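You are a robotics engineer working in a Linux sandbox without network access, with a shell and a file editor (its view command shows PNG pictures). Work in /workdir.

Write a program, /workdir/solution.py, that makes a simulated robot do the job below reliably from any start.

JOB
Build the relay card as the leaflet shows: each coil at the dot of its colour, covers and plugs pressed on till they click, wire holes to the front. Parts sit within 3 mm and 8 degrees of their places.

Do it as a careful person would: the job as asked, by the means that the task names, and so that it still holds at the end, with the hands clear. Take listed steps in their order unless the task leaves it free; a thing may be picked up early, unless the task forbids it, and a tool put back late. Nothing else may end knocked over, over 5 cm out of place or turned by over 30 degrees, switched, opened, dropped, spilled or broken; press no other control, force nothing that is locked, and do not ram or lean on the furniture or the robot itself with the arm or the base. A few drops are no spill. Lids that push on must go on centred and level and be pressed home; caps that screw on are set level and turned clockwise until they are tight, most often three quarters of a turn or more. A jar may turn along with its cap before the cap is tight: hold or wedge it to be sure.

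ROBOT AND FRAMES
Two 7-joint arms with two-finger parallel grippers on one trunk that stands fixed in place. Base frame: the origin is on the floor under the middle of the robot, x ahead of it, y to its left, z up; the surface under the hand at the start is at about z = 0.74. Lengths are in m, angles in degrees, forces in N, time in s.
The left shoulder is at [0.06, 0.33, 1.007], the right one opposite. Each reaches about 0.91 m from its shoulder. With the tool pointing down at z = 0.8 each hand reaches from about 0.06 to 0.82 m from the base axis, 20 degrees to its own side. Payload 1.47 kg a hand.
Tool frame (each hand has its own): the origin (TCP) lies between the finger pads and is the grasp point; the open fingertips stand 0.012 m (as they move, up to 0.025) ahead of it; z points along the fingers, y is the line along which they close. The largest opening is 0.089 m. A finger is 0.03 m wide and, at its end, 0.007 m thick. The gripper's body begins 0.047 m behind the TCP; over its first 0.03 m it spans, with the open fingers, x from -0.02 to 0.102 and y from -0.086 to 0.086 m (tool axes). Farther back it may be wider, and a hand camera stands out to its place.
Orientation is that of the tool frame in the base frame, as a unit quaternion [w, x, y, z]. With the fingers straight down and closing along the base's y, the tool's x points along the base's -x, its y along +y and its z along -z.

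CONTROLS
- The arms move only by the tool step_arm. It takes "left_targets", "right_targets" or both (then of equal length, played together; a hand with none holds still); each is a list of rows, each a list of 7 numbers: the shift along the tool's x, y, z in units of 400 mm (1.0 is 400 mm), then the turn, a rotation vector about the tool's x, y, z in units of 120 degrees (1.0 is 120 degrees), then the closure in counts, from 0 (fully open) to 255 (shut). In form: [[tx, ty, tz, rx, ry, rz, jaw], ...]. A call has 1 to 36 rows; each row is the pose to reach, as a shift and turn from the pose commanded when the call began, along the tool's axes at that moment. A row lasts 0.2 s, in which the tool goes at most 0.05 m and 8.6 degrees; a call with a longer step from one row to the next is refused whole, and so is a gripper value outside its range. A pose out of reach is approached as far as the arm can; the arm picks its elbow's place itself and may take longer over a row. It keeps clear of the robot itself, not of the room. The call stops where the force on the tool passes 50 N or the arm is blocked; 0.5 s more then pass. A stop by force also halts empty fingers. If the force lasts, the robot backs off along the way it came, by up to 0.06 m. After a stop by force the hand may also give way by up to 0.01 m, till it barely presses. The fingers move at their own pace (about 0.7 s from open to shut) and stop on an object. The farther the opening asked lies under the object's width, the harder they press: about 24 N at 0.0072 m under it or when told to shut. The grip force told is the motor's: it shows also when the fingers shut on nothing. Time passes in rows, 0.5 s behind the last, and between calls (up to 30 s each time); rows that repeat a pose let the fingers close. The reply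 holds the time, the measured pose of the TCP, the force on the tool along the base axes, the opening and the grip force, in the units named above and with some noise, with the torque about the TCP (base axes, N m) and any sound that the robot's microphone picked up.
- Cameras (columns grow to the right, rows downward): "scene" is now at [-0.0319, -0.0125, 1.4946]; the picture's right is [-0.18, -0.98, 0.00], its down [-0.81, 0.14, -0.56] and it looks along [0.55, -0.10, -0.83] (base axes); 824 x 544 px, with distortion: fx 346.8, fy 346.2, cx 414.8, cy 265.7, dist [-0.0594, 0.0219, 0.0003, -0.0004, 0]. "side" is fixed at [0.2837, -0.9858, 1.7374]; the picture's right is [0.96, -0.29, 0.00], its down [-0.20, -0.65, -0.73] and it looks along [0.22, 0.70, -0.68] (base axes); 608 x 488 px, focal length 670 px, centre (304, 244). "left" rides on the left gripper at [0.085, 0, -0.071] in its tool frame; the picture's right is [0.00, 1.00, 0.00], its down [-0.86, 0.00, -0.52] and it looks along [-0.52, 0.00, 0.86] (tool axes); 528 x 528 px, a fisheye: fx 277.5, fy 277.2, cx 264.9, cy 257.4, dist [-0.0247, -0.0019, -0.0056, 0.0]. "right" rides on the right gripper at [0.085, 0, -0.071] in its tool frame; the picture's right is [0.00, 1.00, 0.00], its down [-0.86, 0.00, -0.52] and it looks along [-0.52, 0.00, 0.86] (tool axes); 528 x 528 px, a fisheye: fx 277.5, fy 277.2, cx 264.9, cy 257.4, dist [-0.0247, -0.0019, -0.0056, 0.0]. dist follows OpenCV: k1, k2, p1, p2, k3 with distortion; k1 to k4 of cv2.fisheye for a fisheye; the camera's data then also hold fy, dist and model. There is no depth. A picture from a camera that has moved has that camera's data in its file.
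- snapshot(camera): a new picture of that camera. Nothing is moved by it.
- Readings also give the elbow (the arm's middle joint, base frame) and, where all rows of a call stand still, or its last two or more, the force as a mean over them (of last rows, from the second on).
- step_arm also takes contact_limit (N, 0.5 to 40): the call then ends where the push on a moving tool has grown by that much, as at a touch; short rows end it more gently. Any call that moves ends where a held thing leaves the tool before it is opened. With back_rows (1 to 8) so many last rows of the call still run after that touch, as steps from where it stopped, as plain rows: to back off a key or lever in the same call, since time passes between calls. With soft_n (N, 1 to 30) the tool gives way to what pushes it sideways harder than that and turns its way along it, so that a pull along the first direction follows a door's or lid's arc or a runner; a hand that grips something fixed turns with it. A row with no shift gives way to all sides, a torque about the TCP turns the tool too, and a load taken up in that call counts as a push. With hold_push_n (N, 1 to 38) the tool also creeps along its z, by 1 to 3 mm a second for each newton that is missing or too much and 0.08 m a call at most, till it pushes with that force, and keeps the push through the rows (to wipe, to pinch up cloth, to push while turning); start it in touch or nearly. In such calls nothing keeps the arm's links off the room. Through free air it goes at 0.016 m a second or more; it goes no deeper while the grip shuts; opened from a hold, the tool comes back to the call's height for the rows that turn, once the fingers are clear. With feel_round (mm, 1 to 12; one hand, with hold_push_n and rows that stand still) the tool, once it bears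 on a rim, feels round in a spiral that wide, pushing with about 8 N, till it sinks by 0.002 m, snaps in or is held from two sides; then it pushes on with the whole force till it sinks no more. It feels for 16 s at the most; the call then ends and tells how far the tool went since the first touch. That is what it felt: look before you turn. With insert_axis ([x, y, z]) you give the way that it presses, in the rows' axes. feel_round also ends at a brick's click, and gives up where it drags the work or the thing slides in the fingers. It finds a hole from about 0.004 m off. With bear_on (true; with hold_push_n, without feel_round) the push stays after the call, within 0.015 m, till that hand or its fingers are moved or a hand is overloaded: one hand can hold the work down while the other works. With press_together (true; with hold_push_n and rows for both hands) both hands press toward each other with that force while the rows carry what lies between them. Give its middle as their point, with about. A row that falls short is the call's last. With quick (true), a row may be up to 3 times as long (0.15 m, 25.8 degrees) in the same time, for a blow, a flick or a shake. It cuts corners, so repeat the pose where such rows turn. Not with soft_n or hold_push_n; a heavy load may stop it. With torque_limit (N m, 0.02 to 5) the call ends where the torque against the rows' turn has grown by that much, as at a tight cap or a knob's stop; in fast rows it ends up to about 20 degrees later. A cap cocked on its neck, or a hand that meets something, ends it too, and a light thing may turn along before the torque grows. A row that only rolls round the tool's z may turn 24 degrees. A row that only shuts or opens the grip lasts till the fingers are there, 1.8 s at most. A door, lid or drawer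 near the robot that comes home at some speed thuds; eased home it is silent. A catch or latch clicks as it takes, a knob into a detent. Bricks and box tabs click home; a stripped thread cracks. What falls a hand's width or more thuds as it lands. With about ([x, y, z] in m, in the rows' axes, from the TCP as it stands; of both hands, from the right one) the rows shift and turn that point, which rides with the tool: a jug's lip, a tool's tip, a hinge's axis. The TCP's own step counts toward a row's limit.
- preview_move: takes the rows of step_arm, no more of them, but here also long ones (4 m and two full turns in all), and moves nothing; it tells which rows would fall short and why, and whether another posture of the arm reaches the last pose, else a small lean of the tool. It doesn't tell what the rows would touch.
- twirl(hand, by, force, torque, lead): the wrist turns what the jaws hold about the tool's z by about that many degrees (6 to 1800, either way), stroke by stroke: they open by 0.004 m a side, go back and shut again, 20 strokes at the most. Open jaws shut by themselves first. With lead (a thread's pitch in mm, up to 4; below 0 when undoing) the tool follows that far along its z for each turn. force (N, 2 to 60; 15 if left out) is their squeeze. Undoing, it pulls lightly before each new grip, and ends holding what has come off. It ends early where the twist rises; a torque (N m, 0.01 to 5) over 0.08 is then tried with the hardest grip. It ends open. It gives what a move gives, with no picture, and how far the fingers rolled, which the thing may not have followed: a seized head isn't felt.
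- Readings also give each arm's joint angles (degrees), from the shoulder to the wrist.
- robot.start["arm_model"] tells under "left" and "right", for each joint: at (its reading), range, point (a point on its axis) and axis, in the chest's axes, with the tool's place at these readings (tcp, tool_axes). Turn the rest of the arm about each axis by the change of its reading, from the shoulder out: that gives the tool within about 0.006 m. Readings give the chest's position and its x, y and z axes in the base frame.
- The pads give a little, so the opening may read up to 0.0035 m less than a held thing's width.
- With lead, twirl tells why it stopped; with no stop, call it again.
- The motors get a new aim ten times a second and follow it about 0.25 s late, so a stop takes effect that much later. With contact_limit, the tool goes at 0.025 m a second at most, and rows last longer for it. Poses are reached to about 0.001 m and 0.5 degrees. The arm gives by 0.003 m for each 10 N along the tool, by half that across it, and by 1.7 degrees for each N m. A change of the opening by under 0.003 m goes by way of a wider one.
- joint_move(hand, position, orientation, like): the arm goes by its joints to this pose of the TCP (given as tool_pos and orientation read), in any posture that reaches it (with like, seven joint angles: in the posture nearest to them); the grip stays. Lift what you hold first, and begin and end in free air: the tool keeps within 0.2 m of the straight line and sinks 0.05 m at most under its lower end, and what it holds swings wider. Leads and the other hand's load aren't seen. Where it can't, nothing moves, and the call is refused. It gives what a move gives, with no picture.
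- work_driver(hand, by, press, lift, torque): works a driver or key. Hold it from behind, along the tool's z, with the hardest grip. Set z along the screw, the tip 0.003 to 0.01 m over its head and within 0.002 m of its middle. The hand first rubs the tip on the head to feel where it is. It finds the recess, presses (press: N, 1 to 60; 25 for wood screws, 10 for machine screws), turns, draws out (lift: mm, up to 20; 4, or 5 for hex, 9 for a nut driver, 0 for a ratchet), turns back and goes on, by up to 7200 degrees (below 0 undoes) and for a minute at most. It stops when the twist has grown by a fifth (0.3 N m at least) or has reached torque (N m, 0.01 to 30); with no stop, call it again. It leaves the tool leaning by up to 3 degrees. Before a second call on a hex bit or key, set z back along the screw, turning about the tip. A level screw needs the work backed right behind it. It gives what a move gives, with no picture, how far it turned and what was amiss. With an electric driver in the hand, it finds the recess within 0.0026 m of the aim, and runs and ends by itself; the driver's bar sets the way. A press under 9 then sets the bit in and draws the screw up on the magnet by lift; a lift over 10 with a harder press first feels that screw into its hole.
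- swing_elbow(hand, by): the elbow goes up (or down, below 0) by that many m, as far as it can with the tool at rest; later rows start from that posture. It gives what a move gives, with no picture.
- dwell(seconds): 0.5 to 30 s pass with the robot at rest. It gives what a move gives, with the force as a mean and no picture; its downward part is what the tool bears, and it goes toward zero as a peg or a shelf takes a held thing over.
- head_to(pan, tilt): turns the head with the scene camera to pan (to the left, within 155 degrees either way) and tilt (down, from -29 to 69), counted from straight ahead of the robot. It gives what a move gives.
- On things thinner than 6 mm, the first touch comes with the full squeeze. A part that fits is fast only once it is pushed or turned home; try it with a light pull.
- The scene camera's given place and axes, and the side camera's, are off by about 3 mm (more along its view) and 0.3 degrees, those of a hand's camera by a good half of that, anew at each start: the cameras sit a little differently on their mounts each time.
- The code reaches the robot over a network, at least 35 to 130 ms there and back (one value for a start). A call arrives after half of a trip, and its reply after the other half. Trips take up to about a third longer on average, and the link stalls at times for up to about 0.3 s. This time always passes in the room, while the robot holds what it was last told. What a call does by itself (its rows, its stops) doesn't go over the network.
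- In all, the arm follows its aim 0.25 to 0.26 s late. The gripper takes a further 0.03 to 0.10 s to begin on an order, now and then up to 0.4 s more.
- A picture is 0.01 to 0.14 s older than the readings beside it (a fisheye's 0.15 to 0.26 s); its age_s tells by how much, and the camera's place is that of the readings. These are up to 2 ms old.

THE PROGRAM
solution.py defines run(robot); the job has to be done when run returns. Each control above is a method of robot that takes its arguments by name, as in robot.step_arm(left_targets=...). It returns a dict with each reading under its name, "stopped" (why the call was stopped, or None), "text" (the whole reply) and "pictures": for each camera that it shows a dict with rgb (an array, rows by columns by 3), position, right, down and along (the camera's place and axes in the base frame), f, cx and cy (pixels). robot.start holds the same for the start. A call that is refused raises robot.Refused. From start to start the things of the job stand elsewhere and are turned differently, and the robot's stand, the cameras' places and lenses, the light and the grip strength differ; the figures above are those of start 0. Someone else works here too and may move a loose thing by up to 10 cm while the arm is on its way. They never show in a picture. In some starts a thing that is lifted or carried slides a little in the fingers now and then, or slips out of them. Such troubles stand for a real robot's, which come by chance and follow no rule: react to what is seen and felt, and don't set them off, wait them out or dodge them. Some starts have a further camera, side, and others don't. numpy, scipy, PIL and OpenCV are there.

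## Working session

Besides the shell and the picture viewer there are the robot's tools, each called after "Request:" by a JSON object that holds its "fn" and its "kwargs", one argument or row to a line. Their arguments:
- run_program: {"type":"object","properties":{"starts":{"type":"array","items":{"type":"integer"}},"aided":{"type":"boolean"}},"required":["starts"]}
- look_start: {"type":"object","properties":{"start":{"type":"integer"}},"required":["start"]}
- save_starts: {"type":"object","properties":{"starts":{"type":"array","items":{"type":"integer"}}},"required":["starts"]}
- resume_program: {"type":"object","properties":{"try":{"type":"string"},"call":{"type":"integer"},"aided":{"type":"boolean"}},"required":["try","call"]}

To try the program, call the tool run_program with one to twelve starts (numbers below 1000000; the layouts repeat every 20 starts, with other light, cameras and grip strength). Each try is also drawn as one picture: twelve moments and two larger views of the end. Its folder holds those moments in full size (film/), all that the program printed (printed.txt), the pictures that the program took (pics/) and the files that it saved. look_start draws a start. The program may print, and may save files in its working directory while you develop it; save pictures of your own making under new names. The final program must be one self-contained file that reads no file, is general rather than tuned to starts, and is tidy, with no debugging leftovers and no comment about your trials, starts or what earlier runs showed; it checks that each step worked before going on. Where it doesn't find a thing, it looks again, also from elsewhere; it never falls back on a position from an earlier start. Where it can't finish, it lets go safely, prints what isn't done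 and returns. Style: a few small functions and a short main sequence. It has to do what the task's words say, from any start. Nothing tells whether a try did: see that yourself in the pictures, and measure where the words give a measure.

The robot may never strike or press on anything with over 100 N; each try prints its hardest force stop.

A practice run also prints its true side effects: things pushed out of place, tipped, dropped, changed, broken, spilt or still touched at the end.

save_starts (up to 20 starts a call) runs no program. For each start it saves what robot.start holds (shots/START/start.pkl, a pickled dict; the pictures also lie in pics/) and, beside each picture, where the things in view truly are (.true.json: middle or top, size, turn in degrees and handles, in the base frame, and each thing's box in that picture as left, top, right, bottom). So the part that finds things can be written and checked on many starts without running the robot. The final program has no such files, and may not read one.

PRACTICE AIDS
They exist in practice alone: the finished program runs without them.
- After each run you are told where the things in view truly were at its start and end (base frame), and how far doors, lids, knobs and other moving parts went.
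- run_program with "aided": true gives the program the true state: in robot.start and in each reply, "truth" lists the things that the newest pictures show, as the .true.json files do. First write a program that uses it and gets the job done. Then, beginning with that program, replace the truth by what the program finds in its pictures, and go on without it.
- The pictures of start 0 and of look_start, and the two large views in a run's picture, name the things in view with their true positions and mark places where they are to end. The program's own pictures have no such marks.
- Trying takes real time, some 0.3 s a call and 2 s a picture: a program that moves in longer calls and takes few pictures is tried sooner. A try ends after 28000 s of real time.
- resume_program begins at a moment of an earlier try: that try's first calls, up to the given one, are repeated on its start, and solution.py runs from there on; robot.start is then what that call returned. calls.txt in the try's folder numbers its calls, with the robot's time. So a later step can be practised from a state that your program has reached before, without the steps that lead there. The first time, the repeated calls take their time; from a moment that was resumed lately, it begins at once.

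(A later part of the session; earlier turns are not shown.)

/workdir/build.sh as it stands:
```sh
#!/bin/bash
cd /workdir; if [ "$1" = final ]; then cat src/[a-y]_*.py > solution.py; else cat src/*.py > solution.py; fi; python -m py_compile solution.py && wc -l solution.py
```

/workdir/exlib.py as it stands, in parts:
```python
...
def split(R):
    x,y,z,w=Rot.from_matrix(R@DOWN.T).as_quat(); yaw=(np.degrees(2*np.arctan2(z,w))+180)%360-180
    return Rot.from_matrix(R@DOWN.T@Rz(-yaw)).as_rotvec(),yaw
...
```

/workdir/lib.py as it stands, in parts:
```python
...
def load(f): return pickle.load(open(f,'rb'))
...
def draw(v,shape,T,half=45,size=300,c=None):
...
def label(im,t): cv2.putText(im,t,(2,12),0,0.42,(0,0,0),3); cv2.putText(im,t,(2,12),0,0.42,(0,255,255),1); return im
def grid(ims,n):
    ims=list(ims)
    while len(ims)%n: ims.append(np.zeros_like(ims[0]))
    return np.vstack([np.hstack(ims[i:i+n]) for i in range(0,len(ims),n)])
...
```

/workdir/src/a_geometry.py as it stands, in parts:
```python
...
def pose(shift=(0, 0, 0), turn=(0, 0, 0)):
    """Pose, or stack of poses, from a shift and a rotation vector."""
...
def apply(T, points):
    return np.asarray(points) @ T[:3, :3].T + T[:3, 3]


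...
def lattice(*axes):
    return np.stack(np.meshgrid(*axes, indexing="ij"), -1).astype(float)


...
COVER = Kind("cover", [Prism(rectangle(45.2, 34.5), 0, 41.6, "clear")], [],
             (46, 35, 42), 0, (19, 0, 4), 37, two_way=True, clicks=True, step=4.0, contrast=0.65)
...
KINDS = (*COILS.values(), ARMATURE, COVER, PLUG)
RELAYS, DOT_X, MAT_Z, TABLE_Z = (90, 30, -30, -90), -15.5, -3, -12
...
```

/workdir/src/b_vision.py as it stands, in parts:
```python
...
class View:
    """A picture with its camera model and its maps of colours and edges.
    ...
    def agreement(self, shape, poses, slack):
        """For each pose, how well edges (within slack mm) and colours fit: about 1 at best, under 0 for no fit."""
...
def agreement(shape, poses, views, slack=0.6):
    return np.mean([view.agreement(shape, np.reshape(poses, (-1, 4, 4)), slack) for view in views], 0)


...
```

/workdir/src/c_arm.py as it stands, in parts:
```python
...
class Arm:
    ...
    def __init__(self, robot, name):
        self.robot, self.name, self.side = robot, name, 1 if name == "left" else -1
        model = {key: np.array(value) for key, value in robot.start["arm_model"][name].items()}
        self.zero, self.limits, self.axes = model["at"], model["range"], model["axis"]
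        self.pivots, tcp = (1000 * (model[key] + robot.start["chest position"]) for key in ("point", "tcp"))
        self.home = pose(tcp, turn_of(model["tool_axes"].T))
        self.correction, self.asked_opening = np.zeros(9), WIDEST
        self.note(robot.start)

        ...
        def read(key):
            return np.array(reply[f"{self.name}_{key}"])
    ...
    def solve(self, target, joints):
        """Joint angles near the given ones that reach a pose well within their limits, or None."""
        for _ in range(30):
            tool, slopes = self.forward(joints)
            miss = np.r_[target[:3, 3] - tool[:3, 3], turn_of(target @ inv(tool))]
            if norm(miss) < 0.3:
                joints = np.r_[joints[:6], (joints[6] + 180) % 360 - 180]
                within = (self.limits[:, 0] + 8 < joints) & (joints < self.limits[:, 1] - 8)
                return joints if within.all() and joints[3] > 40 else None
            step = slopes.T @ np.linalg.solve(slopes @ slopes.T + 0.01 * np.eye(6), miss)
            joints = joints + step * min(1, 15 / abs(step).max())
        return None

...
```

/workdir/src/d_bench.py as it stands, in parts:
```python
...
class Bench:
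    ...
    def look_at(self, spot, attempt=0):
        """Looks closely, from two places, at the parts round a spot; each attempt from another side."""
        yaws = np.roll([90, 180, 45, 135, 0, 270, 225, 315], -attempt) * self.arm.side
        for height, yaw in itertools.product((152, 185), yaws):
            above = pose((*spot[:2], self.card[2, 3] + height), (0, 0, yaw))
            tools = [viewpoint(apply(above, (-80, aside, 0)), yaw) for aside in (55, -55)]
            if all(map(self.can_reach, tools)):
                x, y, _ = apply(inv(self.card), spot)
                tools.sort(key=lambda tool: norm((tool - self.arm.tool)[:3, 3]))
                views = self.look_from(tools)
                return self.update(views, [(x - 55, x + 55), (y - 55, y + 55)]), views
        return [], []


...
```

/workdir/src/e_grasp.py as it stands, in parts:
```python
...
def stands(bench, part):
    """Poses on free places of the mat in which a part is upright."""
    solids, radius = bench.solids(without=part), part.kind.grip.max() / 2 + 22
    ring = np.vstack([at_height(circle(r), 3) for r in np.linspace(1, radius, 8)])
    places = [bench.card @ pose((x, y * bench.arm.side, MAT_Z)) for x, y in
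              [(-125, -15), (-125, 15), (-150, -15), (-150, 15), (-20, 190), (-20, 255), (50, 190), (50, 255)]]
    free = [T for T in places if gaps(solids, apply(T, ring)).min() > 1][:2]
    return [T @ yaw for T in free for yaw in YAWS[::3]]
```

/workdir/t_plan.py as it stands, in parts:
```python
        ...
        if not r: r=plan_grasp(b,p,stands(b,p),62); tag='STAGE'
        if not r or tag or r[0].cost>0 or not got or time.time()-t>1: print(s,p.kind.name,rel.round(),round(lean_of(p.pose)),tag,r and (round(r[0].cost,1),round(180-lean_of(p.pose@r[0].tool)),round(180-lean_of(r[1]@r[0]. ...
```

```bash
cd /workdir && python - <<'E'
s=open('src/c_arm.py').read()
s=s.replace('''        self.zero, self.limits, self.axes = model["at"], model["range"], model["axis"]
''','''        self.zero, self.axes = model["at"], model["axis"]
        self.low, self.high = model["range"].T + [(8, 8, 8, 43, 8, 8, 8), (-8, -8, -8, -2, -8, -8, -8)]
''')
s=s.replace('''                within = (self.limits[:, 0] + 8 < joints) & (joints < self.limits[:, 1] - 8)
                return joints if within.all() and joints[3] > 40 else None
''','''                return joints if ((self.low < joints) & (joints < self.high)).all() else None
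''')
open('src/c_arm.py','w').write(s)
s=open('src/d_bench.py').read()
s=s.replace("for height, yaw in itertools.product((152, 185), yaws):","for height, tilt, yaw in itertools.product((152, 185), (0, 25), yaws):").replace("(-80, aside, 0)), yaw)","(-80, aside, 0)), yaw, tilt)")
open('src/d_bench.py','w').write(s)
s=open('src/e_grasp.py').read()
a=s.index("    places = [bench.card"); b=s.index("    free = ")
s=s[:a]+'''    spots = lattice(range(-150, 80, 20), range(-270, 280, 20), [MAT_Z]).reshape(-1, 3)
    places = bench.card @ pose(sorted(spots, key=lambda spot: norm(spot - (-130, -15 * bench.arm.side, 0))))
'''+s[b:]
open('src/e_grasp.py','w').write(s)
E
sed -i 's/r\[0\].cost>0 or/r[0].cost>9 or/; s/ or time.time()-t>1:/:/' t_plan.py; ./build.sh
export OMP_NUM_THREADS=1 OPENBLAS_NUM_THREADS=1
python t_plan.py {0..9} > o1.txt 2>&1 & python t_plan.py {10..19} > o2.txt 2>&1; wait; cat o1.txt o2.txt
```

```text
1032 solution.py
1 plug [-144. -183.    4.] 90 STAGE (12.3, 60, 30, 18, 30) 1 t 1.2
2 armature [-187. -149.    3.] 18  (12.3, 18, 0, 14, 20) 1 t 1.4
3 armature [115. 283.  -4.] 0 STAGE (7.0, 0, 0, 12, 18) 1 t 1.4
4 armature [-189.  299.    2.] 18 STAGE (12.3, 17, 30, 14, 26) 1 t 2.4
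5 armature [-105.  317.   -4.] 0 STAGE (4.0, 0, 0, 12, 24) 1 t 1.3
6 armature [-87. 193.  11.] 28 STAGE (5.3, 28, 0, 12, 24) 1 t 1.8
7 plug [-115.  -87.    4.] 90 STAGE None 1 t 1.0
8 plug [ -98. -103.    4.] 90 STAGE None 1 t 1.5
9 plug [-154. -203.    4.] 90 STAGE None 1 t 0.7
10 armature [-95. 236.   9.] 26  (9.3, 26, 0, 14, 26) 1 t 1.1
12 armature [-77. 310.  -2.] 29  (11.3, 29, 0, 14, 26) 1 t 0.8
12 armature [113. 299.  -3.] 25 STAGE (11.3, 25, 0, 12, 24) 1 t 2.4
13 armature [113. 257.  -2.] 28 STAGE (8.3, 28, 0, 12, 18) 1 t 2.3
14 armature [108.  66.  -0.] 35 STAGE (5.3, 35, 0, 12, 24) 1 t 3.4
16 armature [-197.   49.   -4.] 0 STAGE (2.0, 0, 0, 12, 24) 1 t 1.9
17 armature [-58. 308.   3.] 30 STAGE (4.0, 30, 0, 12, 24) 1 t 1.2
18 armature [-183.  256.    0.] 21  (9.8, 6, 15, 14, 26) 1 t 0.7
19 left [[1, 0, 1, 1], [1, 0, 1, 1], [1, 1, 1, 1], [1, 1, 1, 1, 1, 1]]
19 armature [ 15. 314.  -1.] 24  (14.8, 28, 15, 14, 20) 1 t 0.8
```

Request:
{"fn": "run_program", "kwargs": {
  "starts": [0,11,15],
  "aided": true
}}

```text
start 0: the program ran to its end; ended at 983 s after 641 calls; force stops 0; side effects: none; picture: runs/005_start0/film.png
truly, at the start (base frame, m): white coil middle [0.595, 0.13, 0.758], turned -90.0 degrees; relay armature middle [0.638, 0.112, 0.755], turned 152.0 degrees; purple coil middle [0.595, 0.185, 0.758], turned -90.0 degrees; relay armature middle [0.329, 0.013, 0.746], turned 14.0 degrees; purple coil middle [0.54, 0.13, 0.758], turned -90.0 degrees; relay armature middle [0.673, 0.209, 0.746], turned -72.0 degrees; white coil middle [0.546, 0.202, 0.758], turned -117.0 degrees; relay armature middle [0.343, -0.273, 0.751], turned 113.0 degrees; clear relay cover middle [0.59, -0.26, 0.77], turned -90.0 degrees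; green terminal plug middle [0.41, -0.13, 0.761], turned -90.0 degrees; clear relay cover middle [0.59, -0.33, 0.77], turned -90.0 degrees; green terminal plug middle [0.41, -0.18, 0.761], turned -90.0 degrees; clear relay cover middle [0.52, -0.242, 0.77], turned 36.0 degrees; green terminal plug middle [0.429, -0.226, 0.761], turned 89.0 degrees; clear relay cover middle [0.51, -0.33, 0.77], turned -90.0 degrees; green terminal plug middle [0.411, -0.264, 0.761], turned 21.0 degrees
truly, at the end (base frame, m): white coil middle [0.555, 0.02, 0.769], turned -90.0 degrees; relay armature middle [0.517, 0.026, 0.765], turned -90.0 degrees; purple coil middle [0.555, -0.039, 0.769], turned 90.0 degrees; relay armature middle [0.522, -0.098, 0.758], turned -86.0 degrees; purple coil middle [0.555, -0.1, 0.769], turned 90.0 degrees; relay armature middle [0.54, -0.066, 0.769], turned -32.0 degrees; white coil middle [0.555, -0.16, 0.769], turned 93.0 degrees; relay armature middle [0.521, -0.143, 0.758], turned -135.0 degrees; clear relay cover middle [0.56, -0.119, 0.786], turned -80.0 degrees; green terminal plug middle [0.49, -0.1, 0.764], turned -107.0 degrees; clear relay cover middle [0.56, 0.02, 0.777], turned -90.0 degrees; green terminal plug middle [0.501, -0.039, 0.765], turned -90.0 degrees; clear relay cover middle [0.552, -0.167, 0.786], turned 95.0 degrees; green terminal plug middle [0.501, 0.021, 0.765], turned -90.0 degrees; clear relay cover middle [0.566, -0.059, 0.787], turned -29.0 degrees; green terminal plug middle [0.501, -0.16, 0.765], turned -90.0 degrees
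387 the cover is no longer where it was
401 the cover is no longer where it was
415 the cover is no longer where it was
464 the cover is no longer where it was

start 11: the program ran to its end; ended at 863 s after 592 calls; force stops 0; side effects: none; picture: runs/005_start11/film.png
truly, at the start (base frame, m): white coil middle [0.595, 0.18, 0.758], turned -90.0 degrees; relay armature middle [0.344, -0.082, 0.752], turned -62.0 degrees; purple coil middle [0.595, 0.235, 0.758], turned -90.0 degrees; relay armature middle [0.387, 0.028, 0.755], turned 57.0 degrees; purple coil middle [0.54, 0.18, 0.758], turned -90.0 degrees; relay armature middle [0.549, 0.333, 0.746], turned 101.0 degrees; white coil middle [0.527, 0.251, 0.758], turned 124.0 degrees; relay armature middle [0.451, 0.206, 0.755], turned -79.0 degrees; clear relay cover middle [0.59, -0.21, 0.77], turned -90.0 degrees; green terminal plug middle [0.41, -0.08, 0.761], turned -90.0 degrees; clear relay cover middle [0.59, -0.28, 0.77], turned -90.0 degrees; green terminal plug middle [0.41, -0.13, 0.761], turned -90.0 degrees; clear relay cover middle [0.51, -0.21, 0.77], turned -90.0 degrees; green terminal plug middle [0.41, -0.18, 0.761], turned -90.0 degrees; clear relay cover middle [0.521, -0.267, 0.77], turned -69.0 degrees; green terminal plug middle [0.41, -0.23, 0.761], turned -90.0 degrees
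truly, at the end (base frame, m): white coil middle [0.555, 0.071, 0.769], turned -90.0 degrees; relay armature middle [0.561, -0.109, 0.787], turned -91.0 degrees; purple coil middle [0.554, -0.049, 0.769], turned 90.0 degrees; relay armature middle [0.523, 0.041, 0.761], turned -95.0 degrees; purple coil middle [0.554, 0.011, 0.769], turned 90.0 degrees; relay armature middle [0.561, -0.049, 0.787], turned -90.0 degrees; white coil middle [0.554, -0.109, 0.769], turned 90.0 degrees; relay armature middle [0.561, 0.071, 0.787], turned -90.0 degrees; clear relay cover middle [0.56, -0.049, 0.777], turned -90.0 degrees; green terminal plug middle [0.501, 0.011, 0.765], turned -91.0 degrees; clear relay cover middle [0.56, 0.011, 0.777], turned -91.0 degrees; green terminal plug middle [0.501, 0.071, 0.765], turned -91.0 degrees; clear relay cover middle [0.56, -0.109, 0.777], turned -91.0 degrees; green terminal plug middle [0.501, -0.049, 0.765], turned -91.0 degrees; clear relay cover middle [0.56, 0.071, 0.777], turned 89.0 degrees; green terminal plug middle [0.501, -0.109, 0.765], turned -90.0 degrees
202 the left arm stopped: stopped in row 2 (left hand): the force on the tool changed by as much as was asked; the commanded pose now lies on the row's line, as far along as the tool got

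start 15: the program ran to its end; ended at 1783 s after 955 calls; force stops 0; side effects: none; picture: runs/005_start15/film.png
truly, at the start (base frame, m): white coil middle [0.545, 0.18, 0.758], turned -90.0 degrees; relay armature middle [0.306, 0.238, 0.754], turned -62.0 degrees; purple coil middle [0.545, 0.235, 0.758], turned -90.0 degrees; relay armature middle [0.358, 0.066, 0.761], turned 109.0 degrees; purple coil middle [0.49, 0.18, 0.758], turned -90.0 degrees; relay armature middle [0.276, 0.101, 0.746], turned -93.0 degrees; white coil middle [0.493, 0.253, 0.758], turned -7.0 degrees; relay armature middle [0.544, 0.332, 0.746], turned 170.0 degrees; clear relay cover middle [0.54, -0.21, 0.77], turned -90.0 degrees; green terminal plug middle [0.36, -0.08, 0.761], turned -90.0 degrees; clear relay cover middle [0.54, -0.28, 0.77], turned -90.0 degrees; green terminal plug middle [0.354, -0.148, 0.761], turned 76.0 degrees; clear relay cover middle [0.46, -0.21, 0.77], turned -90.0 degrees; green terminal plug middle [0.36, -0.18, 0.761], turned -90.0 degrees; clear relay cover middle [0.449, -0.293, 0.77], turned -47.0 degrees; green terminal plug middle [0.36, -0.23, 0.761], turned -90.0 degrees
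truly, at the end (base frame, m): white coil middle [0.504, 0.071, 0.769], turned 90.0 degrees; relay armature middle [0.511, -0.109, 0.787], turned -90.0 degrees; purple coil middle [0.505, 0.011, 0.769], turned 90.0 degrees; relay armature middle [0.511, 0.011, 0.787], turned -91.0 degrees; purple coil middle [0.505, -0.049, 0.769], turned 90.0 degrees; relay armature middle [0.511, 0.071, 0.787], turned -91.0 degrees; white coil middle [0.505, -0.109, 0.769], turned 90.0 degrees; relay armature middle [0.511, -0.049, 0.787], turned -90.0 degrees; clear relay cover middle [0.51, -0.109, 0.777], turned 91.0 degrees; green terminal plug middle [0.451, -0.109, 0.765], turned -90.0 degrees; clear relay cover middle [0.51, 0.071, 0.778], turned 90.0 degrees; green terminal plug middle [0.45, 0.071, 0.765], turned -90.0 degrees; clear relay cover middle [0.51, 0.011, 0.777], turned 90.0 degrees; green terminal plug middle [0.45, 0.011, 0.765], turned -90.0 degrees; clear relay cover middle [0.51, -0.049, 0.777], turned 90.0 degrees; green terminal plug middle [0.451, -0.049, 0.765], turned -90.0 degrees
253 no purple coil is to be seen
421 no purple coil is to be seen
528 the fingers didn't close on the armature
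584 the left arm stopped: stopped (left hand): the held thing left the tool; the commanded pose is now the measured one
```

```bash
cd /workdir; tail -qn1 runs/005_*/log.txt; awk '/^== /{n++} n==1' runs/005_start0/log.txt | cut -c1-210;  awk '/^== /{n++} n==5' runs/005_start0/log.txt | cut -c1-250 | tail -n 32
```

```text
real 1466.8585867881775 cpu 113.241483872
real 1220.2213916778564 cpu 114.437696104
real 2578.155877828598 cpu 669.069058064
== 70 fit  white coil 90
  71 147s l j (-1.4 206.2 80.5|90.2 -0.0 -0.0) F [ 0.6  0.6 -0.2] w0.0 g18 J[20, 19, 2, 116, -1, 45, -67] d3 
  72 149s l s (0.7 203.1 81.7|90.2 0.0 -0.2) F [-0.2 -0.2  0. ] w0.0 g17  
  73 snap left
  74 151s l j (109.8 205.3 80.8|90.2 -0.0 -0.0) F [0.3 0.4 0.3] w0.0 g18 J[17, 37, 2, 87, -2, 56, -71] d2 
  75 152s l s (109.8 205.3 80.8|90.2 0.0 -0.2) F [0.1 0.4 0.3] w0.0 g17  
  76 snap left
> update  [v73 v76] [[-0.34 109.66] [145.22 255.22]] -> [armature(100.1 187.7 -3.2|-118.0 0.0 -0.0)1.13 purple coil(54.5 255.5 -3.4|179.6 -0.0 -0.0)1.07 white coil(54.5 200.5 -3.1|-1.9 -0.0 0.0)1.05] cpu2.9
> plan_grasp  white coil(54.5 200.5 -3.1|-1.9 -0.0 0.0)1.05 [(14.0 90.0 8.0|0.0 0.0 0.0) (14.0 90.0 8.0|180.0 0.0 0.0)] 20 -> [G[0.0 (-0.0 0.0 33.2|0.0 -0.0 0.0) w26.0 o38] (14.0 90.0 8.0|0.0 0.0 0.0)] cpu0.1
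  77 156s l s (109.8 205.3 80.8|90.2 0.0 -0.2) F [-0.  -0.1 -0.4] w0.0 g18  
  78 159s l j (54.3 200.3 77.1|-1.9 -0.1 -0.2) F [-0.6  0.4 -0.1] w0.0 g17 J[19, 28, 2, 103, -1, 49, -161] d2 
  79 160s l s (54.4 200.2 77.1|-1.9 -0.1 0.2) F [-0.2  0.   0.2] w37.9 g0  
  80 snap left
  81 162s l s (53.0 200.6 55.1|-1.5 0.2 0.3) F [-0.2  0.3 -0.3] w37.9 g0 {'cont': 6} 
  82 164s l s (55.3 200.4 39.8|-1.0 0.3 -0.2) F [ 0.1  0.2 -0.2] w37.9 g0 {'cont': 6} 
  83 165s l s (54.2 200.5 30.0|-1.5 -0.2 -0.2) F [-0.1 -0.1 -0.1] w37.9 g0 {'cont': 6} 
  84 166s l s (54.2 200.4 29.9|-1.5 -0.2 -0.2) F [0.  0.  0.1] w26.0 g24  
  85 168s l s (54.2 200.5 40.6|-1.5 -0.2 -0.2) F [-0.3 -0.3  0.1] w26.0 g24 {'cont': 15} 
> pick  white coil(54.5 200.5 -3.1|-1.9 -0.0 0.0)1.05 G[0.0 (-0.0 0.0 33.2|0.0 -0.0 0.0) w26.0 o38] [v73 v76] -> white coil(0.1 0.0 -33.0|0.2 0.2 0.2)0.91 cpu0.2
  86 169s l s (53.8 200.5 99.8|-1.5 -0.1 -0.3) F [-0.2  0.3 -1.1] w26.0 g24  
  87 170s l j (13.7 89.9 100.0|-0.2 -0.1 -0.1) F [-0.3 -0.4  0. ] w26.0 g24 J[28, 28, 4, 98, -2, 53, -147] d4 
  88 171s l s (14.0 89.9 81.4|-0.2 -0.3 -0.3) F [-0.1  0.  -0.3] w26.0 g24  
  89 snap left
> measure_held  white coil(0.1 0.0 -33.0|0.2 0.2 0.2)0.91 -> white coil(0.4 0.5 -33.0|0.0 1.1 -0.0)0.15 cpu0.2
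  90 173s l s (13.4 88.6 72.1|-0.2 -1.1 0.2) F [-0.2 -0.2 -0.2] w26.0 g24  
  91 174s l s (12.4 90.3 66.3|0.3 -1.1 -0.2) F [ 0.5  0.1 -0. ] w26.0 g24  
  92 175s l s (12.8 89.2 63.2|-0.1 -1.0 0.2) F [0.  0.  0.1] w26.0 g25  
  93 177s l s (13.0 89.7 40.9|-0.3 -1.0 -0.1) F [-0.8 -1.7  3.3] w26.0 g24 {'cont': 4} STOP stopped in row 4 (left hand): the force on the tool changed by as much as was asked; the commanded pose now lies on th
  94 snap left
> insert  white coil(0.1 0.0 -33.0|0.2 0.2 0.2)0.91 (14.0 90.0 8.0|0.0 0.0 0.0) -> None cpu0.3
  95 179s l s (13.0 89.7 40.8|-0.3 -1.0 -0.1) F [-0.1 -0.2  0.1] w37.8 g0  
  96 180s l s (12.7 90.8 65.6|-0.3 -1.0 -0.1) F [-0.2  0.6  0.2] w37.8 g0  
  97 181s l s (12.9 90.2 87.4|-0.3 -1.0 -0.1) F [ 0.1 -0.1 -0. ] w37.8 g0  
  98 snap left
> fit  white coil 90 -> True cpu3.9
  191 snap left
  192 306s l j (104.8 242.9 80.7|0.2 0.1 -0.1) F [0.2 1.1 0.4] w0.0 g19 J[14, 34, 1, 92, -1, 54, -164] d1 
  193 307s l s (105.1 242.5 80.7|0.2 0.2 0.0) F [ 0.3 -0.   0.2] w0.0 g20  
  194 snap left
> update  [v191 v194] [[45.12 155.12] [132.73 242.73]] -> [armature(100.2 187.8 -2.9|-117.6 -0.0 0.0)1.10] cpu1.7
> plan_grasp  armature(100.2 187.8 -2.9|-117.6 -0.0 0.0)1.10 [(14.0 90.0 28.0|0.0 0.0 0.0)] 20 -> [G[0.0 (-0.0 0.0 29.0|0.0 -0.0 0.0) w13.8 o26] (14.0 90.0 28.0|0.0 0.0 0.0)] cpu0.1
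  195 310s l s (103.6 242.7 115.1|0.1 -0.2 0.0) F [ 0.  -0.3  0.3] w0.0 g20  
  196 316s l j (100.3 188.2 112.6|-117.4 0.1 -0.1) F [-0.6  1.   0.2] w0.0 g20 J[21, 34, -2, 87, 1, 59, 82] d2 
  197 318s l s (99.2 189.7 73.4|-117.9 0.0 0.2) F [ 0.1 -0.2 -0.2] w25.7 g0  
  198 snap left
  199 320s l s (100.9 187.9 51.8|-117.4 -0.0 0.0) F [-0.1  0.2 -0.1] w25.7 g0 {'cont': 6} 
  200 321s l s (100.2 187.1 34.2|-117.0 0.0 0.0) F [-0.   0.   0.1] w25.7 g0 {'cont': 6} 
  201 323s l s (100.5 187.0 25.4|-117.5 0.0 0.0) F [-0.1 -0.   0.2] w25.7 g0 {'cont': 6} 
  202 324s l s (100.4 187.0 25.4|-117.5 0.0 0.0) F [-0.2 -0.2  0.1] w14.2 g24  
  203 325s l s (99.0 186.8 37.3|-117.5 0.0 0.0) F [-0.5 -0.7 -0.6] w14.2 g24 {'cont': 15} 
> pick  armature(100.2 187.8 -2.9|-117.6 -0.0 0.0)1.10 G[0.0 (-0.0 0.0 29.0|0.0 -0.0 0.0) w13.8 o26] [v191 v194] -> armature(-0.7 -0.8 -28.5|0.2 -0.0 0.0)1.08 cpu0.2
  204 326s l s (98.3 186.4 97.8|-117.5 0.0 0.0) F [-0.1 -0.3 -0.9] w14.2 g24  
  205 332s l j (14.6 91.1 97.6|-0.0 -0.0 0.0) F [0.3 0.5 0.3] w14.2 g24 J[30, 28, 3, 98, -2, 53, -147] d3 
  206 333s l s (14.7 91.1 84.8|-0.3 -0.0 -0.1) F [ 0.3  0.  -0.1] w14.2 g24  
  207 snap left
> measure_held  armature(-0.7 -0.8 -28.5|0.2 -0.0 0.0)1.08 -> armature(5.9 -0.0 -35.6|0.0 -2.5 -0.0)0.67 cpu0.2
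  208 334s l s (8.7 90.4 80.4|-0.1 2.6 -0.1) F [-0.5  0.3  0.2] w14.2 g24  
  209 336s l s (10.5 88.5 79.2|-0.1 2.5 0.5) F [-0.2  0.1 -0.2] w14.2 g24  
  210 337s l s (9.8 91.0 74.9|-0.1 2.5 -0.1) F [ 0.4  0.1 -0.4] w14.2 g24  
  211 338s l s (10.5 89.6 65.4|-0.1 2.5 -0.1) F [ 0.1  0.6 -0.1] w14.2 g24 {'cont': 4} STOP stopped in row 2 (left hand): the force on the tool changed by as much as was asked; the commanded pose now lies on the row's line, as far along as the tool g
  212 snap left
> insert  armature(-0.7 -0.8 -28.5|0.2 -0.0 0.0)1.08 (14.0 90.0 28.0|0.0 0.0 0.0) -> None cpu0.3
  213 340s l s (10.6 89.7 65.4|-0.1 2.5 -0.1) F [ 0.2 -0.3  0.2] w26.0 g0  
  214 341s l s (10.6 89.7 91.1|-0.1 2.5 -0.1) F [0.  0.1 0.3] w26.0 g0  
  215 342s l s (11.1 89.6 113.7|-0.1 2.5 -0.1) F [0.  0.1 0.1] w26.0 g0  
  216 snap left
> fit  armature 90 -> True cpu2.7
```

```bash
cd /workdir && cat >> lib.py <<'E'
KIND={k.name:k for k in KINDS}
@functools.cache
def meta(run): return load(f'runs/{run}/meta.pkl')
def view(run,n):
    m=meta(run)['meta'][n]; import json
    for f in sorted(glob.glob(f'runs/{run}/pics/*_{m["h"]}.json'),key=lambda f:abs(int(f.split('/')[-1].split('_')[0])-n-1)):
        if np.allclose(json.load(open(f))['position'],m['pic']['position'],atol=1e-6): break
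    pic=dict(m['pic'],rgb=np.ascontiguousarray(cv2.imread(f[:-4]+'png')[...,::-1]))
    v=View(pic,m['card'],m['correction'],m['tool'],m['opening']); v.m=m; v.tool=m['tool']; v.card=m['card']; v.n=n; return v
def eul(T): return np.r_[T[:3,3],Rotation.from_matrix(T[:3,:3]).as_euler('ZYX',degrees=True)].round(1)
E
cat > t_held.py <<'E'
from lib import *
import sys
ims=[]
for run in sys.argv[1:]:
  for name,n,k,T,(T0,) in [e for e in meta(run)['events'] if e[0]=='measure_held']:
    v=view(run,n); k=KIND[k]; T0=pose((0,-apply(T0,k.middle)[1],0))@T0
    ims.append(label(draw(v,k,v.tool@T0,55 if k is not COVER else 90,390),f'{n} {agreement(k,v.tool@T0,[v])[0]:.2f}'))
cv2.imwrite('v/a.png',grid([ims[i] for i in (0,1,4,5,8,9,12,13)],4))
E
python t_held.py 005_start11; grep -h "^> measure_held" runs/005_start11/log.txt | cut -c16-130
```

```text
 white coil(0.2 -0.5 -33.3|-0.0 0.3 -0.3)0.96 -> white coil(-0.1 -0.2 -33.3|-0.0 1.3 -0.0)0.04 cpu0.2
 purple coil(-0.9 -0.2 -33.7|-0.0 -0.1 -0.2)0.99 -> purple coil(1.4 -0.2 -33.7|-0.0 -1.3 0.0)0.69 cpu0.2
 purple coil(-0.1 0.0 -33.6|-0.0 0.3 -0.3)0.94 -> purple coil(1.5 0.0 -33.6|0.0 -0.8 -0.0)0.72 cpu0.2
 white coil(0.2 -0.0 -35.9|-0.3 0.0 -0.1)0.96 -> white coil(0.6 -0.6 -35.9|-0.0 0.7 -0.0)0.09 cpu0.1
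 armature(-5.3 0.9 -31.8|0.2 0.6 0.2)1.04 -> armature(-5.0 -0.0 -31.9|0.0 0.0 -0.0)0.64 cpu0.2
 armature(-0.1 -0.5 -29.2|-0.5 0.2 -0.1)1.07 -> armature(8.2 -0.5 -36.2|-0.0 -3.1 0.0)0.63 cpu0.2
 armature(-0.2 0.7 -29.7|-0.0 -0.5 0.1)1.05 -> armature(-0.2 -0.4 -29.7|-0.0 -4.2 0.0)0.56 cpu0.2
 armature(-5.9 -0.2 -28.7|-0.2 0.3 0.2)1.01 -> armature(-5.9 -0.6 -28.8|-0.0 1.0 0.0)0.66 cpu0.1
 cover(0.1 -0.0 -44.6|-0.3 0.1 0.2)1.13 -> cover(2.4 0.6 -48.2|-0.0 6.7 0.0)0.38 cpu0.2
 cover(0.0 -0.3 -45.3|179.9 -0.1 -0.1)1.16 -> cover(0.8 -0.2 -45.3|-180.0 0.6 0.0)0.47 cpu0.1
 cover(0.1 0.4 -46.1|-179.7 0.0 -0.2)1.03 -> cover(0.9 -0.4 -46.0|-180.0 0.6 0.0)0.39 cpu0.2
 cover(-0.7 0.4 -45.2|0.0 -0.1 -0.0)1.28 -> cover(-0.1 0.3 -45.0|-0.0 -0.9 0.0)0.38 cpu0.2
 plug(-0.2 0.5 -36.4|0.2 0.5 -0.1)1.02 -> plug(1.5 0.3 -35.8|-0.0 -3.4 0.0)0.42 cpu0.2
 plug(-0.2 1.1 -36.4|-0.1 -0.1 -0.0)1.01 -> plug(5.0 0.4 -40.1|0.0 -3.1 -0.0)0.47 cpu0.1
 plug(-0.1 -0.5 -36.2|0.3 0.1 0.0)1.03 -> plug(-0.2 0.5 -36.2|0.0 1.0 0.0)0.38 cpu0.2
 plug(-0.4 -0.2 -35.2|-0.0 0.1 0.3)1.07 -> plug(-0.1 0.5 -35.3|-0.0 1.0 0.0)0.44 cpu0.2
```

View /workdir/v/a.png

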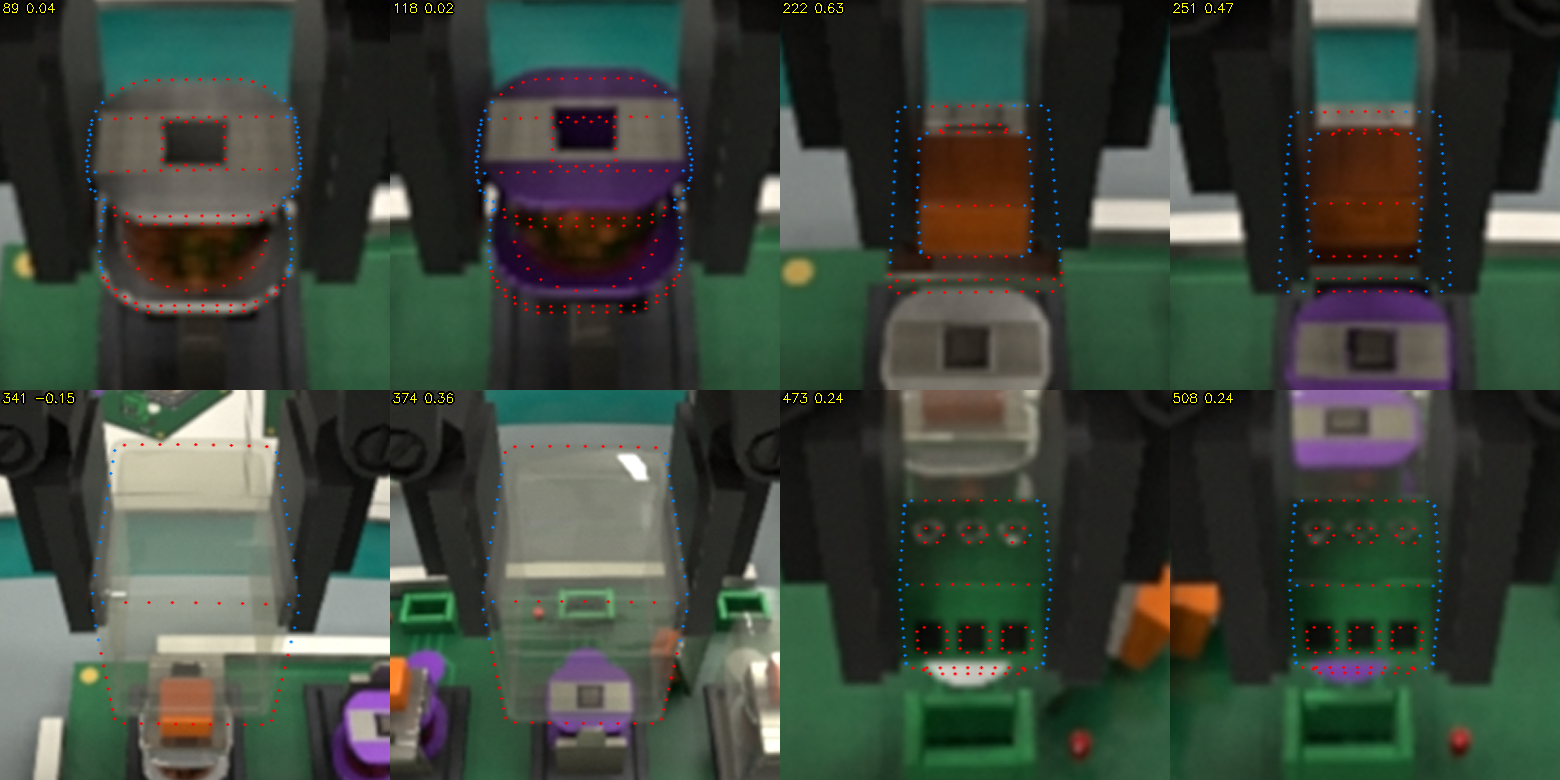

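```bash
cd /workdir && sed -i 's/90,390)/90,260)/; s/^cv2.imwrite.*/cv2.imwrite("v\/a.png",grid(ims,6))/' t_held.py && python t_held.py 005_start15; sed -i 's/STOP stopped in row \([0-9]*\) ([a-z]* hand): the force on the tool changed by as much as was asked[^0-9]*tool got/TOUCH/' runs/005*/log.txt; grep -h -A7 "^> measure_held" runs/005_start15/log.txt | grep -E "measure_held|cont|hold" | cut -c1-200 | sed 's/> measure_held //; s/cpu.*//'
```

```text
 white coil(-0.1 -0.2 -33.2|-0.2 -0.1 0.0)0.97 -> white coil(-0.0 1.1 -33.2|0.0 0.8 -0.0)0.03 
  93 178s l s (13.3 89.1 41.3|0.2 -0.5 -0.0) F [-0.8 -0.1  1.1] w25.4 g28 {'cont': 4} TOUCH
 purple coil(1.0 0.7 -34.0|0.3 -0.1 0.3)1.00 -> purple coil(2.0 1.2 -34.0|-0.0 -1.3 0.1)0.63 
  278 578s l s (12.9 29.4 44.2|-0.1 1.0 -0.6) F [-0.8  0.2  0. ] w26.2 g28 {'cont': 4} TOUCH
  280 587s l s (12.5 29.7 41.0|0.6 -0.1 -1.0) F [-1.4  1.3  7.2] w25.8 g27 {'hold': 8, 'feel': 3} STOP stopped in row 9 (left hand): it sank and bears again, or is held from two sides; the commanded p
 purple coil(-0.2 0.2 -33.5|-0.0 -0.2 -0.1)1.01 -> purple coil(0.8 1.0 -33.6|-0.0 -2.0 0.1)0.70 
  446 970s l s (14.2 -30.7 41.1|-0.2 1.7 -0.3) F [-0.  -1.6  2.8] w25.5 g28 {'cont': 4} TOUCH
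 white coil(1.4 -1.0 -32.8|-0.1 0.0 -0.0)1.16 -> white coil(3.3 0.6 -37.0|-0.0 0.3 -0.0)0.04 
  475 1009s l s (11.2 -90.3 52.8|-0.2 -0.6 0.1) F [ 1.  -1.4 -0.2] w25.7 g28 {'cont': 4} TOUCH
  477 1018s l s (12.7 -90.7 43.6|-0.3 0.5 0.1) F [0.6 0.2 7.1] w25.7 g28 {'hold': 8, 'feel': 3} STOP stopped in row 9 (left hand): it sank and bears again, or is held from two sides; the commanded pos
 armature(-0.8 -0.6 -27.6|-0.1 0.1 -0.3)1.09 -> armature(-0.5 -0.0 -27.7|0.0 0.1 -0.0)0.61 
  505 1056s l s (14.6 89.4 56.7|-0.1 -0.1 0.2) F [ 0.2 -0.3  0.8] w13.9 g28 {'cont': 4} TOUCH
 armature(0.1 -0.7 -29.5|-0.3 -0.1 0.1)0.90 -> armature(0.5 0.0 -29.5|-0.0 2.2 0.0)0.61 
  558 1127s l s (13.2 29.8 59.3|-0.1 -2.1 -0.1) F [ 0.8 -0.1  0. ] w14.1 g28 {'cont': 4} TOUCH
 armature(-0.1 -0.6 -29.7|0.0 -0.1 0.1)1.06 -> armature(0.7 0.5 -29.7|0.0 0.1 0.0)0.62 
  648 1308s l s (13.1 -30.8 58.6|-0.1 -0.1 -0.2) F [ 0.5  0.3 -0.6] w13.9 g28 {'cont': 4} TOUCH
 armature(-4.9 -0.5 -29.4|-179.8 0.0 0.1)0.96 -> armature(-4.9 -1.0 -29.5|-180.0 -1.7 0.0)0.62 
  677 1348s l s (10.6 -91.2 59.0|179.8 -2.1 0.0) F [-1.5  1.1  0.5] w14.1 g28 {'cont': 4} TOUCH
 cover(0.7 0.1 -44.7|0.2 -0.1 -0.0)1.19 -> cover(4.7 -0.2 -51.7|0.0 7.2 -0.0)0.53 
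  708 1392s r s (10.0 90.8 56.8|-0.1 -7.6 0.0) F [ 1.4 -0.2  0.5] w35.3 g28 {'cont': 4} TOUCH
  710 1394s r s (10.8 92.1 53.8|-0.2 -7.6 -0.1) F [-0.9 -1.7  8.6] w35.3 g28 {'hold': 10} 
  711 1397s r s (11.4 92.6 53.4|-0.2 -7.5 -0.3) F [-4.1 -4.9 18.6] w35.0 g28 {'hold': 20} 
 cover(-0.1 -1.2 -44.3|-0.3 -0.2 0.0)0.99 -> cover(-0.8 1.0 -44.5|-0.1 -0.7 0.0)0.36 
  741 1438s r s (20.2 27.6 52.7|-0.1 0.3 -0.1) F [-0.4 -0.2  1.5] w35.4 g27 {'cont': 4} TOUCH
  743 1441s r s (19.6 29.4 48.7|0.0 0.2 0.0) F [-2.7 -0.2  8. ] w35.4 g27 {'hold': 10}  heard: snap
  744 1444s r s (19.8 29.6 48.7|-0.1 0.2 -0.0) F [-7.9 -3.6 19.4] w35.4 g27 {'hold': 20} 
 cover(-1.0 0.0 -44.8|-0.3 0.1 0.0)1.09 -> cover(-0.2 0.8 -44.7|-0.1 -0.4 0.1)0.43 
  774 1485s r s (19.9 -30.6 48.5|0.0 0.2 0.0) F [-1.5 -0.2  4.4] w34.8 g28 {'cont': 4} TOUCH heard: snap
  776 1488s r s (19.9 -30.5 48.4|0.0 0.1 0.0) F [-5.4 -3.   9.6] w34.8 g28 {'hold': 10} 
  777 1490s r s (20.0 -30.4 48.3|-0.1 0.2 -0.0) F [-9.6 -6.  19.2] w34.8 g28 {'hold': 20} 
 cover(-0.3 0.3 -45.4|0.4 0.1 0.0)1.21 -> cover(2.7 -0.5 -52.1|0.0 8.5 -0.0)0.55 
  807 1532s r s (9.3 -89.3 71.8|-0.2 -8.4 0.0) F [1.4 0.4 0.4] w34.9 g28 {'cont': 4} TOUCH
  809 1551s r s (12.6 -90.1 52.1|0.8 -7.8 0.1) F [ 1.3 -1.   6.6] w34.9 g28 {'hold': 8, 'feel': 3}  the right tool went since the first touch: [0.0016, -0.0003, -0.0019]
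  810 1554s r s (13.1 -90.5 52.1|0.8 -7.8 0.1) F [-0.2  1.2  9.7] w34.9 g28 {'hold': 10} 
 plug(-0.5 0.8 -34.8|-90.1 0.3 0.1)1.01 -> plug(0.7 -0.3 -34.8|-90.0 -0.0 1.3)0.34 
  841 1599s r s (-40.4 90.9 40.4|90.4 1.3 0.3) F [-0.5  0.9 -1.3] w15.0 g28 {'cont': 4} TOUCH
  843 1614s r s (-40.1 89.2 35.5|89.4 0.8 -0.5) F [-0.  -0.2  7.5] w14.7 g28 {'hold': 8, 'feel': 3} STOP stopped in row 9 (right hand): it sank and bears again, or is held from two sides; the commande
  844 1616s r s (-39.9 89.5 35.2|89.4 0.7 -0.4) F [-4.1 -4.1  9.2] w14.7 g28 {'hold': 10} 
 plug(-0.4 -0.1 -35.8|0.1 -0.3 -0.1)1.05 -> plug(-0.0 0.5 -35.9|0.0 -0.8 0.0)0.41 
  875 1664s r s (-38.9 30.6 41.7|0.0 0.9 -0.1) F [ 0.6 -0.4  0.1] w18.0 g28 {'cont': 4} TOUCH
  877 1676s r s (-40.5 29.0 39.7|0.0 -0.6 0.9) F [-1.1 -1.2  7.5] w18.0 g28 {'hold': 8, 'feel': 3} STOP stopped in row 9 (right hand): it sank and bears again, or is held from two sides; the commanded
  878 1677s r s (-40.5 29.0 39.7|0.0 -0.6 0.9) F [0.6 0.  1. ] w18.0 g28 {'cont': 4} TOUCH
 plug(1.6 0.1 -35.9|0.3 -0.1 -0.3)1.13 -> plug(5.4 0.9 -41.3|-0.0 -0.4 0.0)0.49 
  910 1722s r s (-43.8 -29.7 45.2|-0.2 0.3 -0.1) F [-0.3 -0.1 -0.3] w18.4 g27 {'cont': 4} TOUCH
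  912 1725s r s (-41.8 -29.3 42.7|-0.3 0.0 -0.0) F [-0.4 -1.7  8.2] w18.4 g28 {'hold': 10} 
  913 1727s r s (-41.6 -30.0 37.1|-0.3 0.1 -0.1) F [-3.7 -4.8 17.4] w18.4 g28 {'hold': 20}  heard: snap
 plug(-0.5 -0.1 -38.9|0.0 0.5 0.1)1.07 -> plug(0.6 0.6 -38.9|0.0 -0.7 -0.0)0.52 
  943 1766s r s (-39.7 -90.0 43.6|-0.2 0.5 0.5) F [ 1.4  0.7 -3.3] w17.8 g28 {'cont': 4} TOUCH
  945 1769s r s (-39.2 -90.1 40.3|-0.2 0.5 0.5) F [-4.3 -1.   8.8] w17.8 g28 {'hold': 10} 
  946 1771s r s (-38.6 -90.1 38.9|-0.2 0.5 0.6) F [-8.9 -3.3 18.9] w17.8 g27 {'hold': 20}  heard: snap
```

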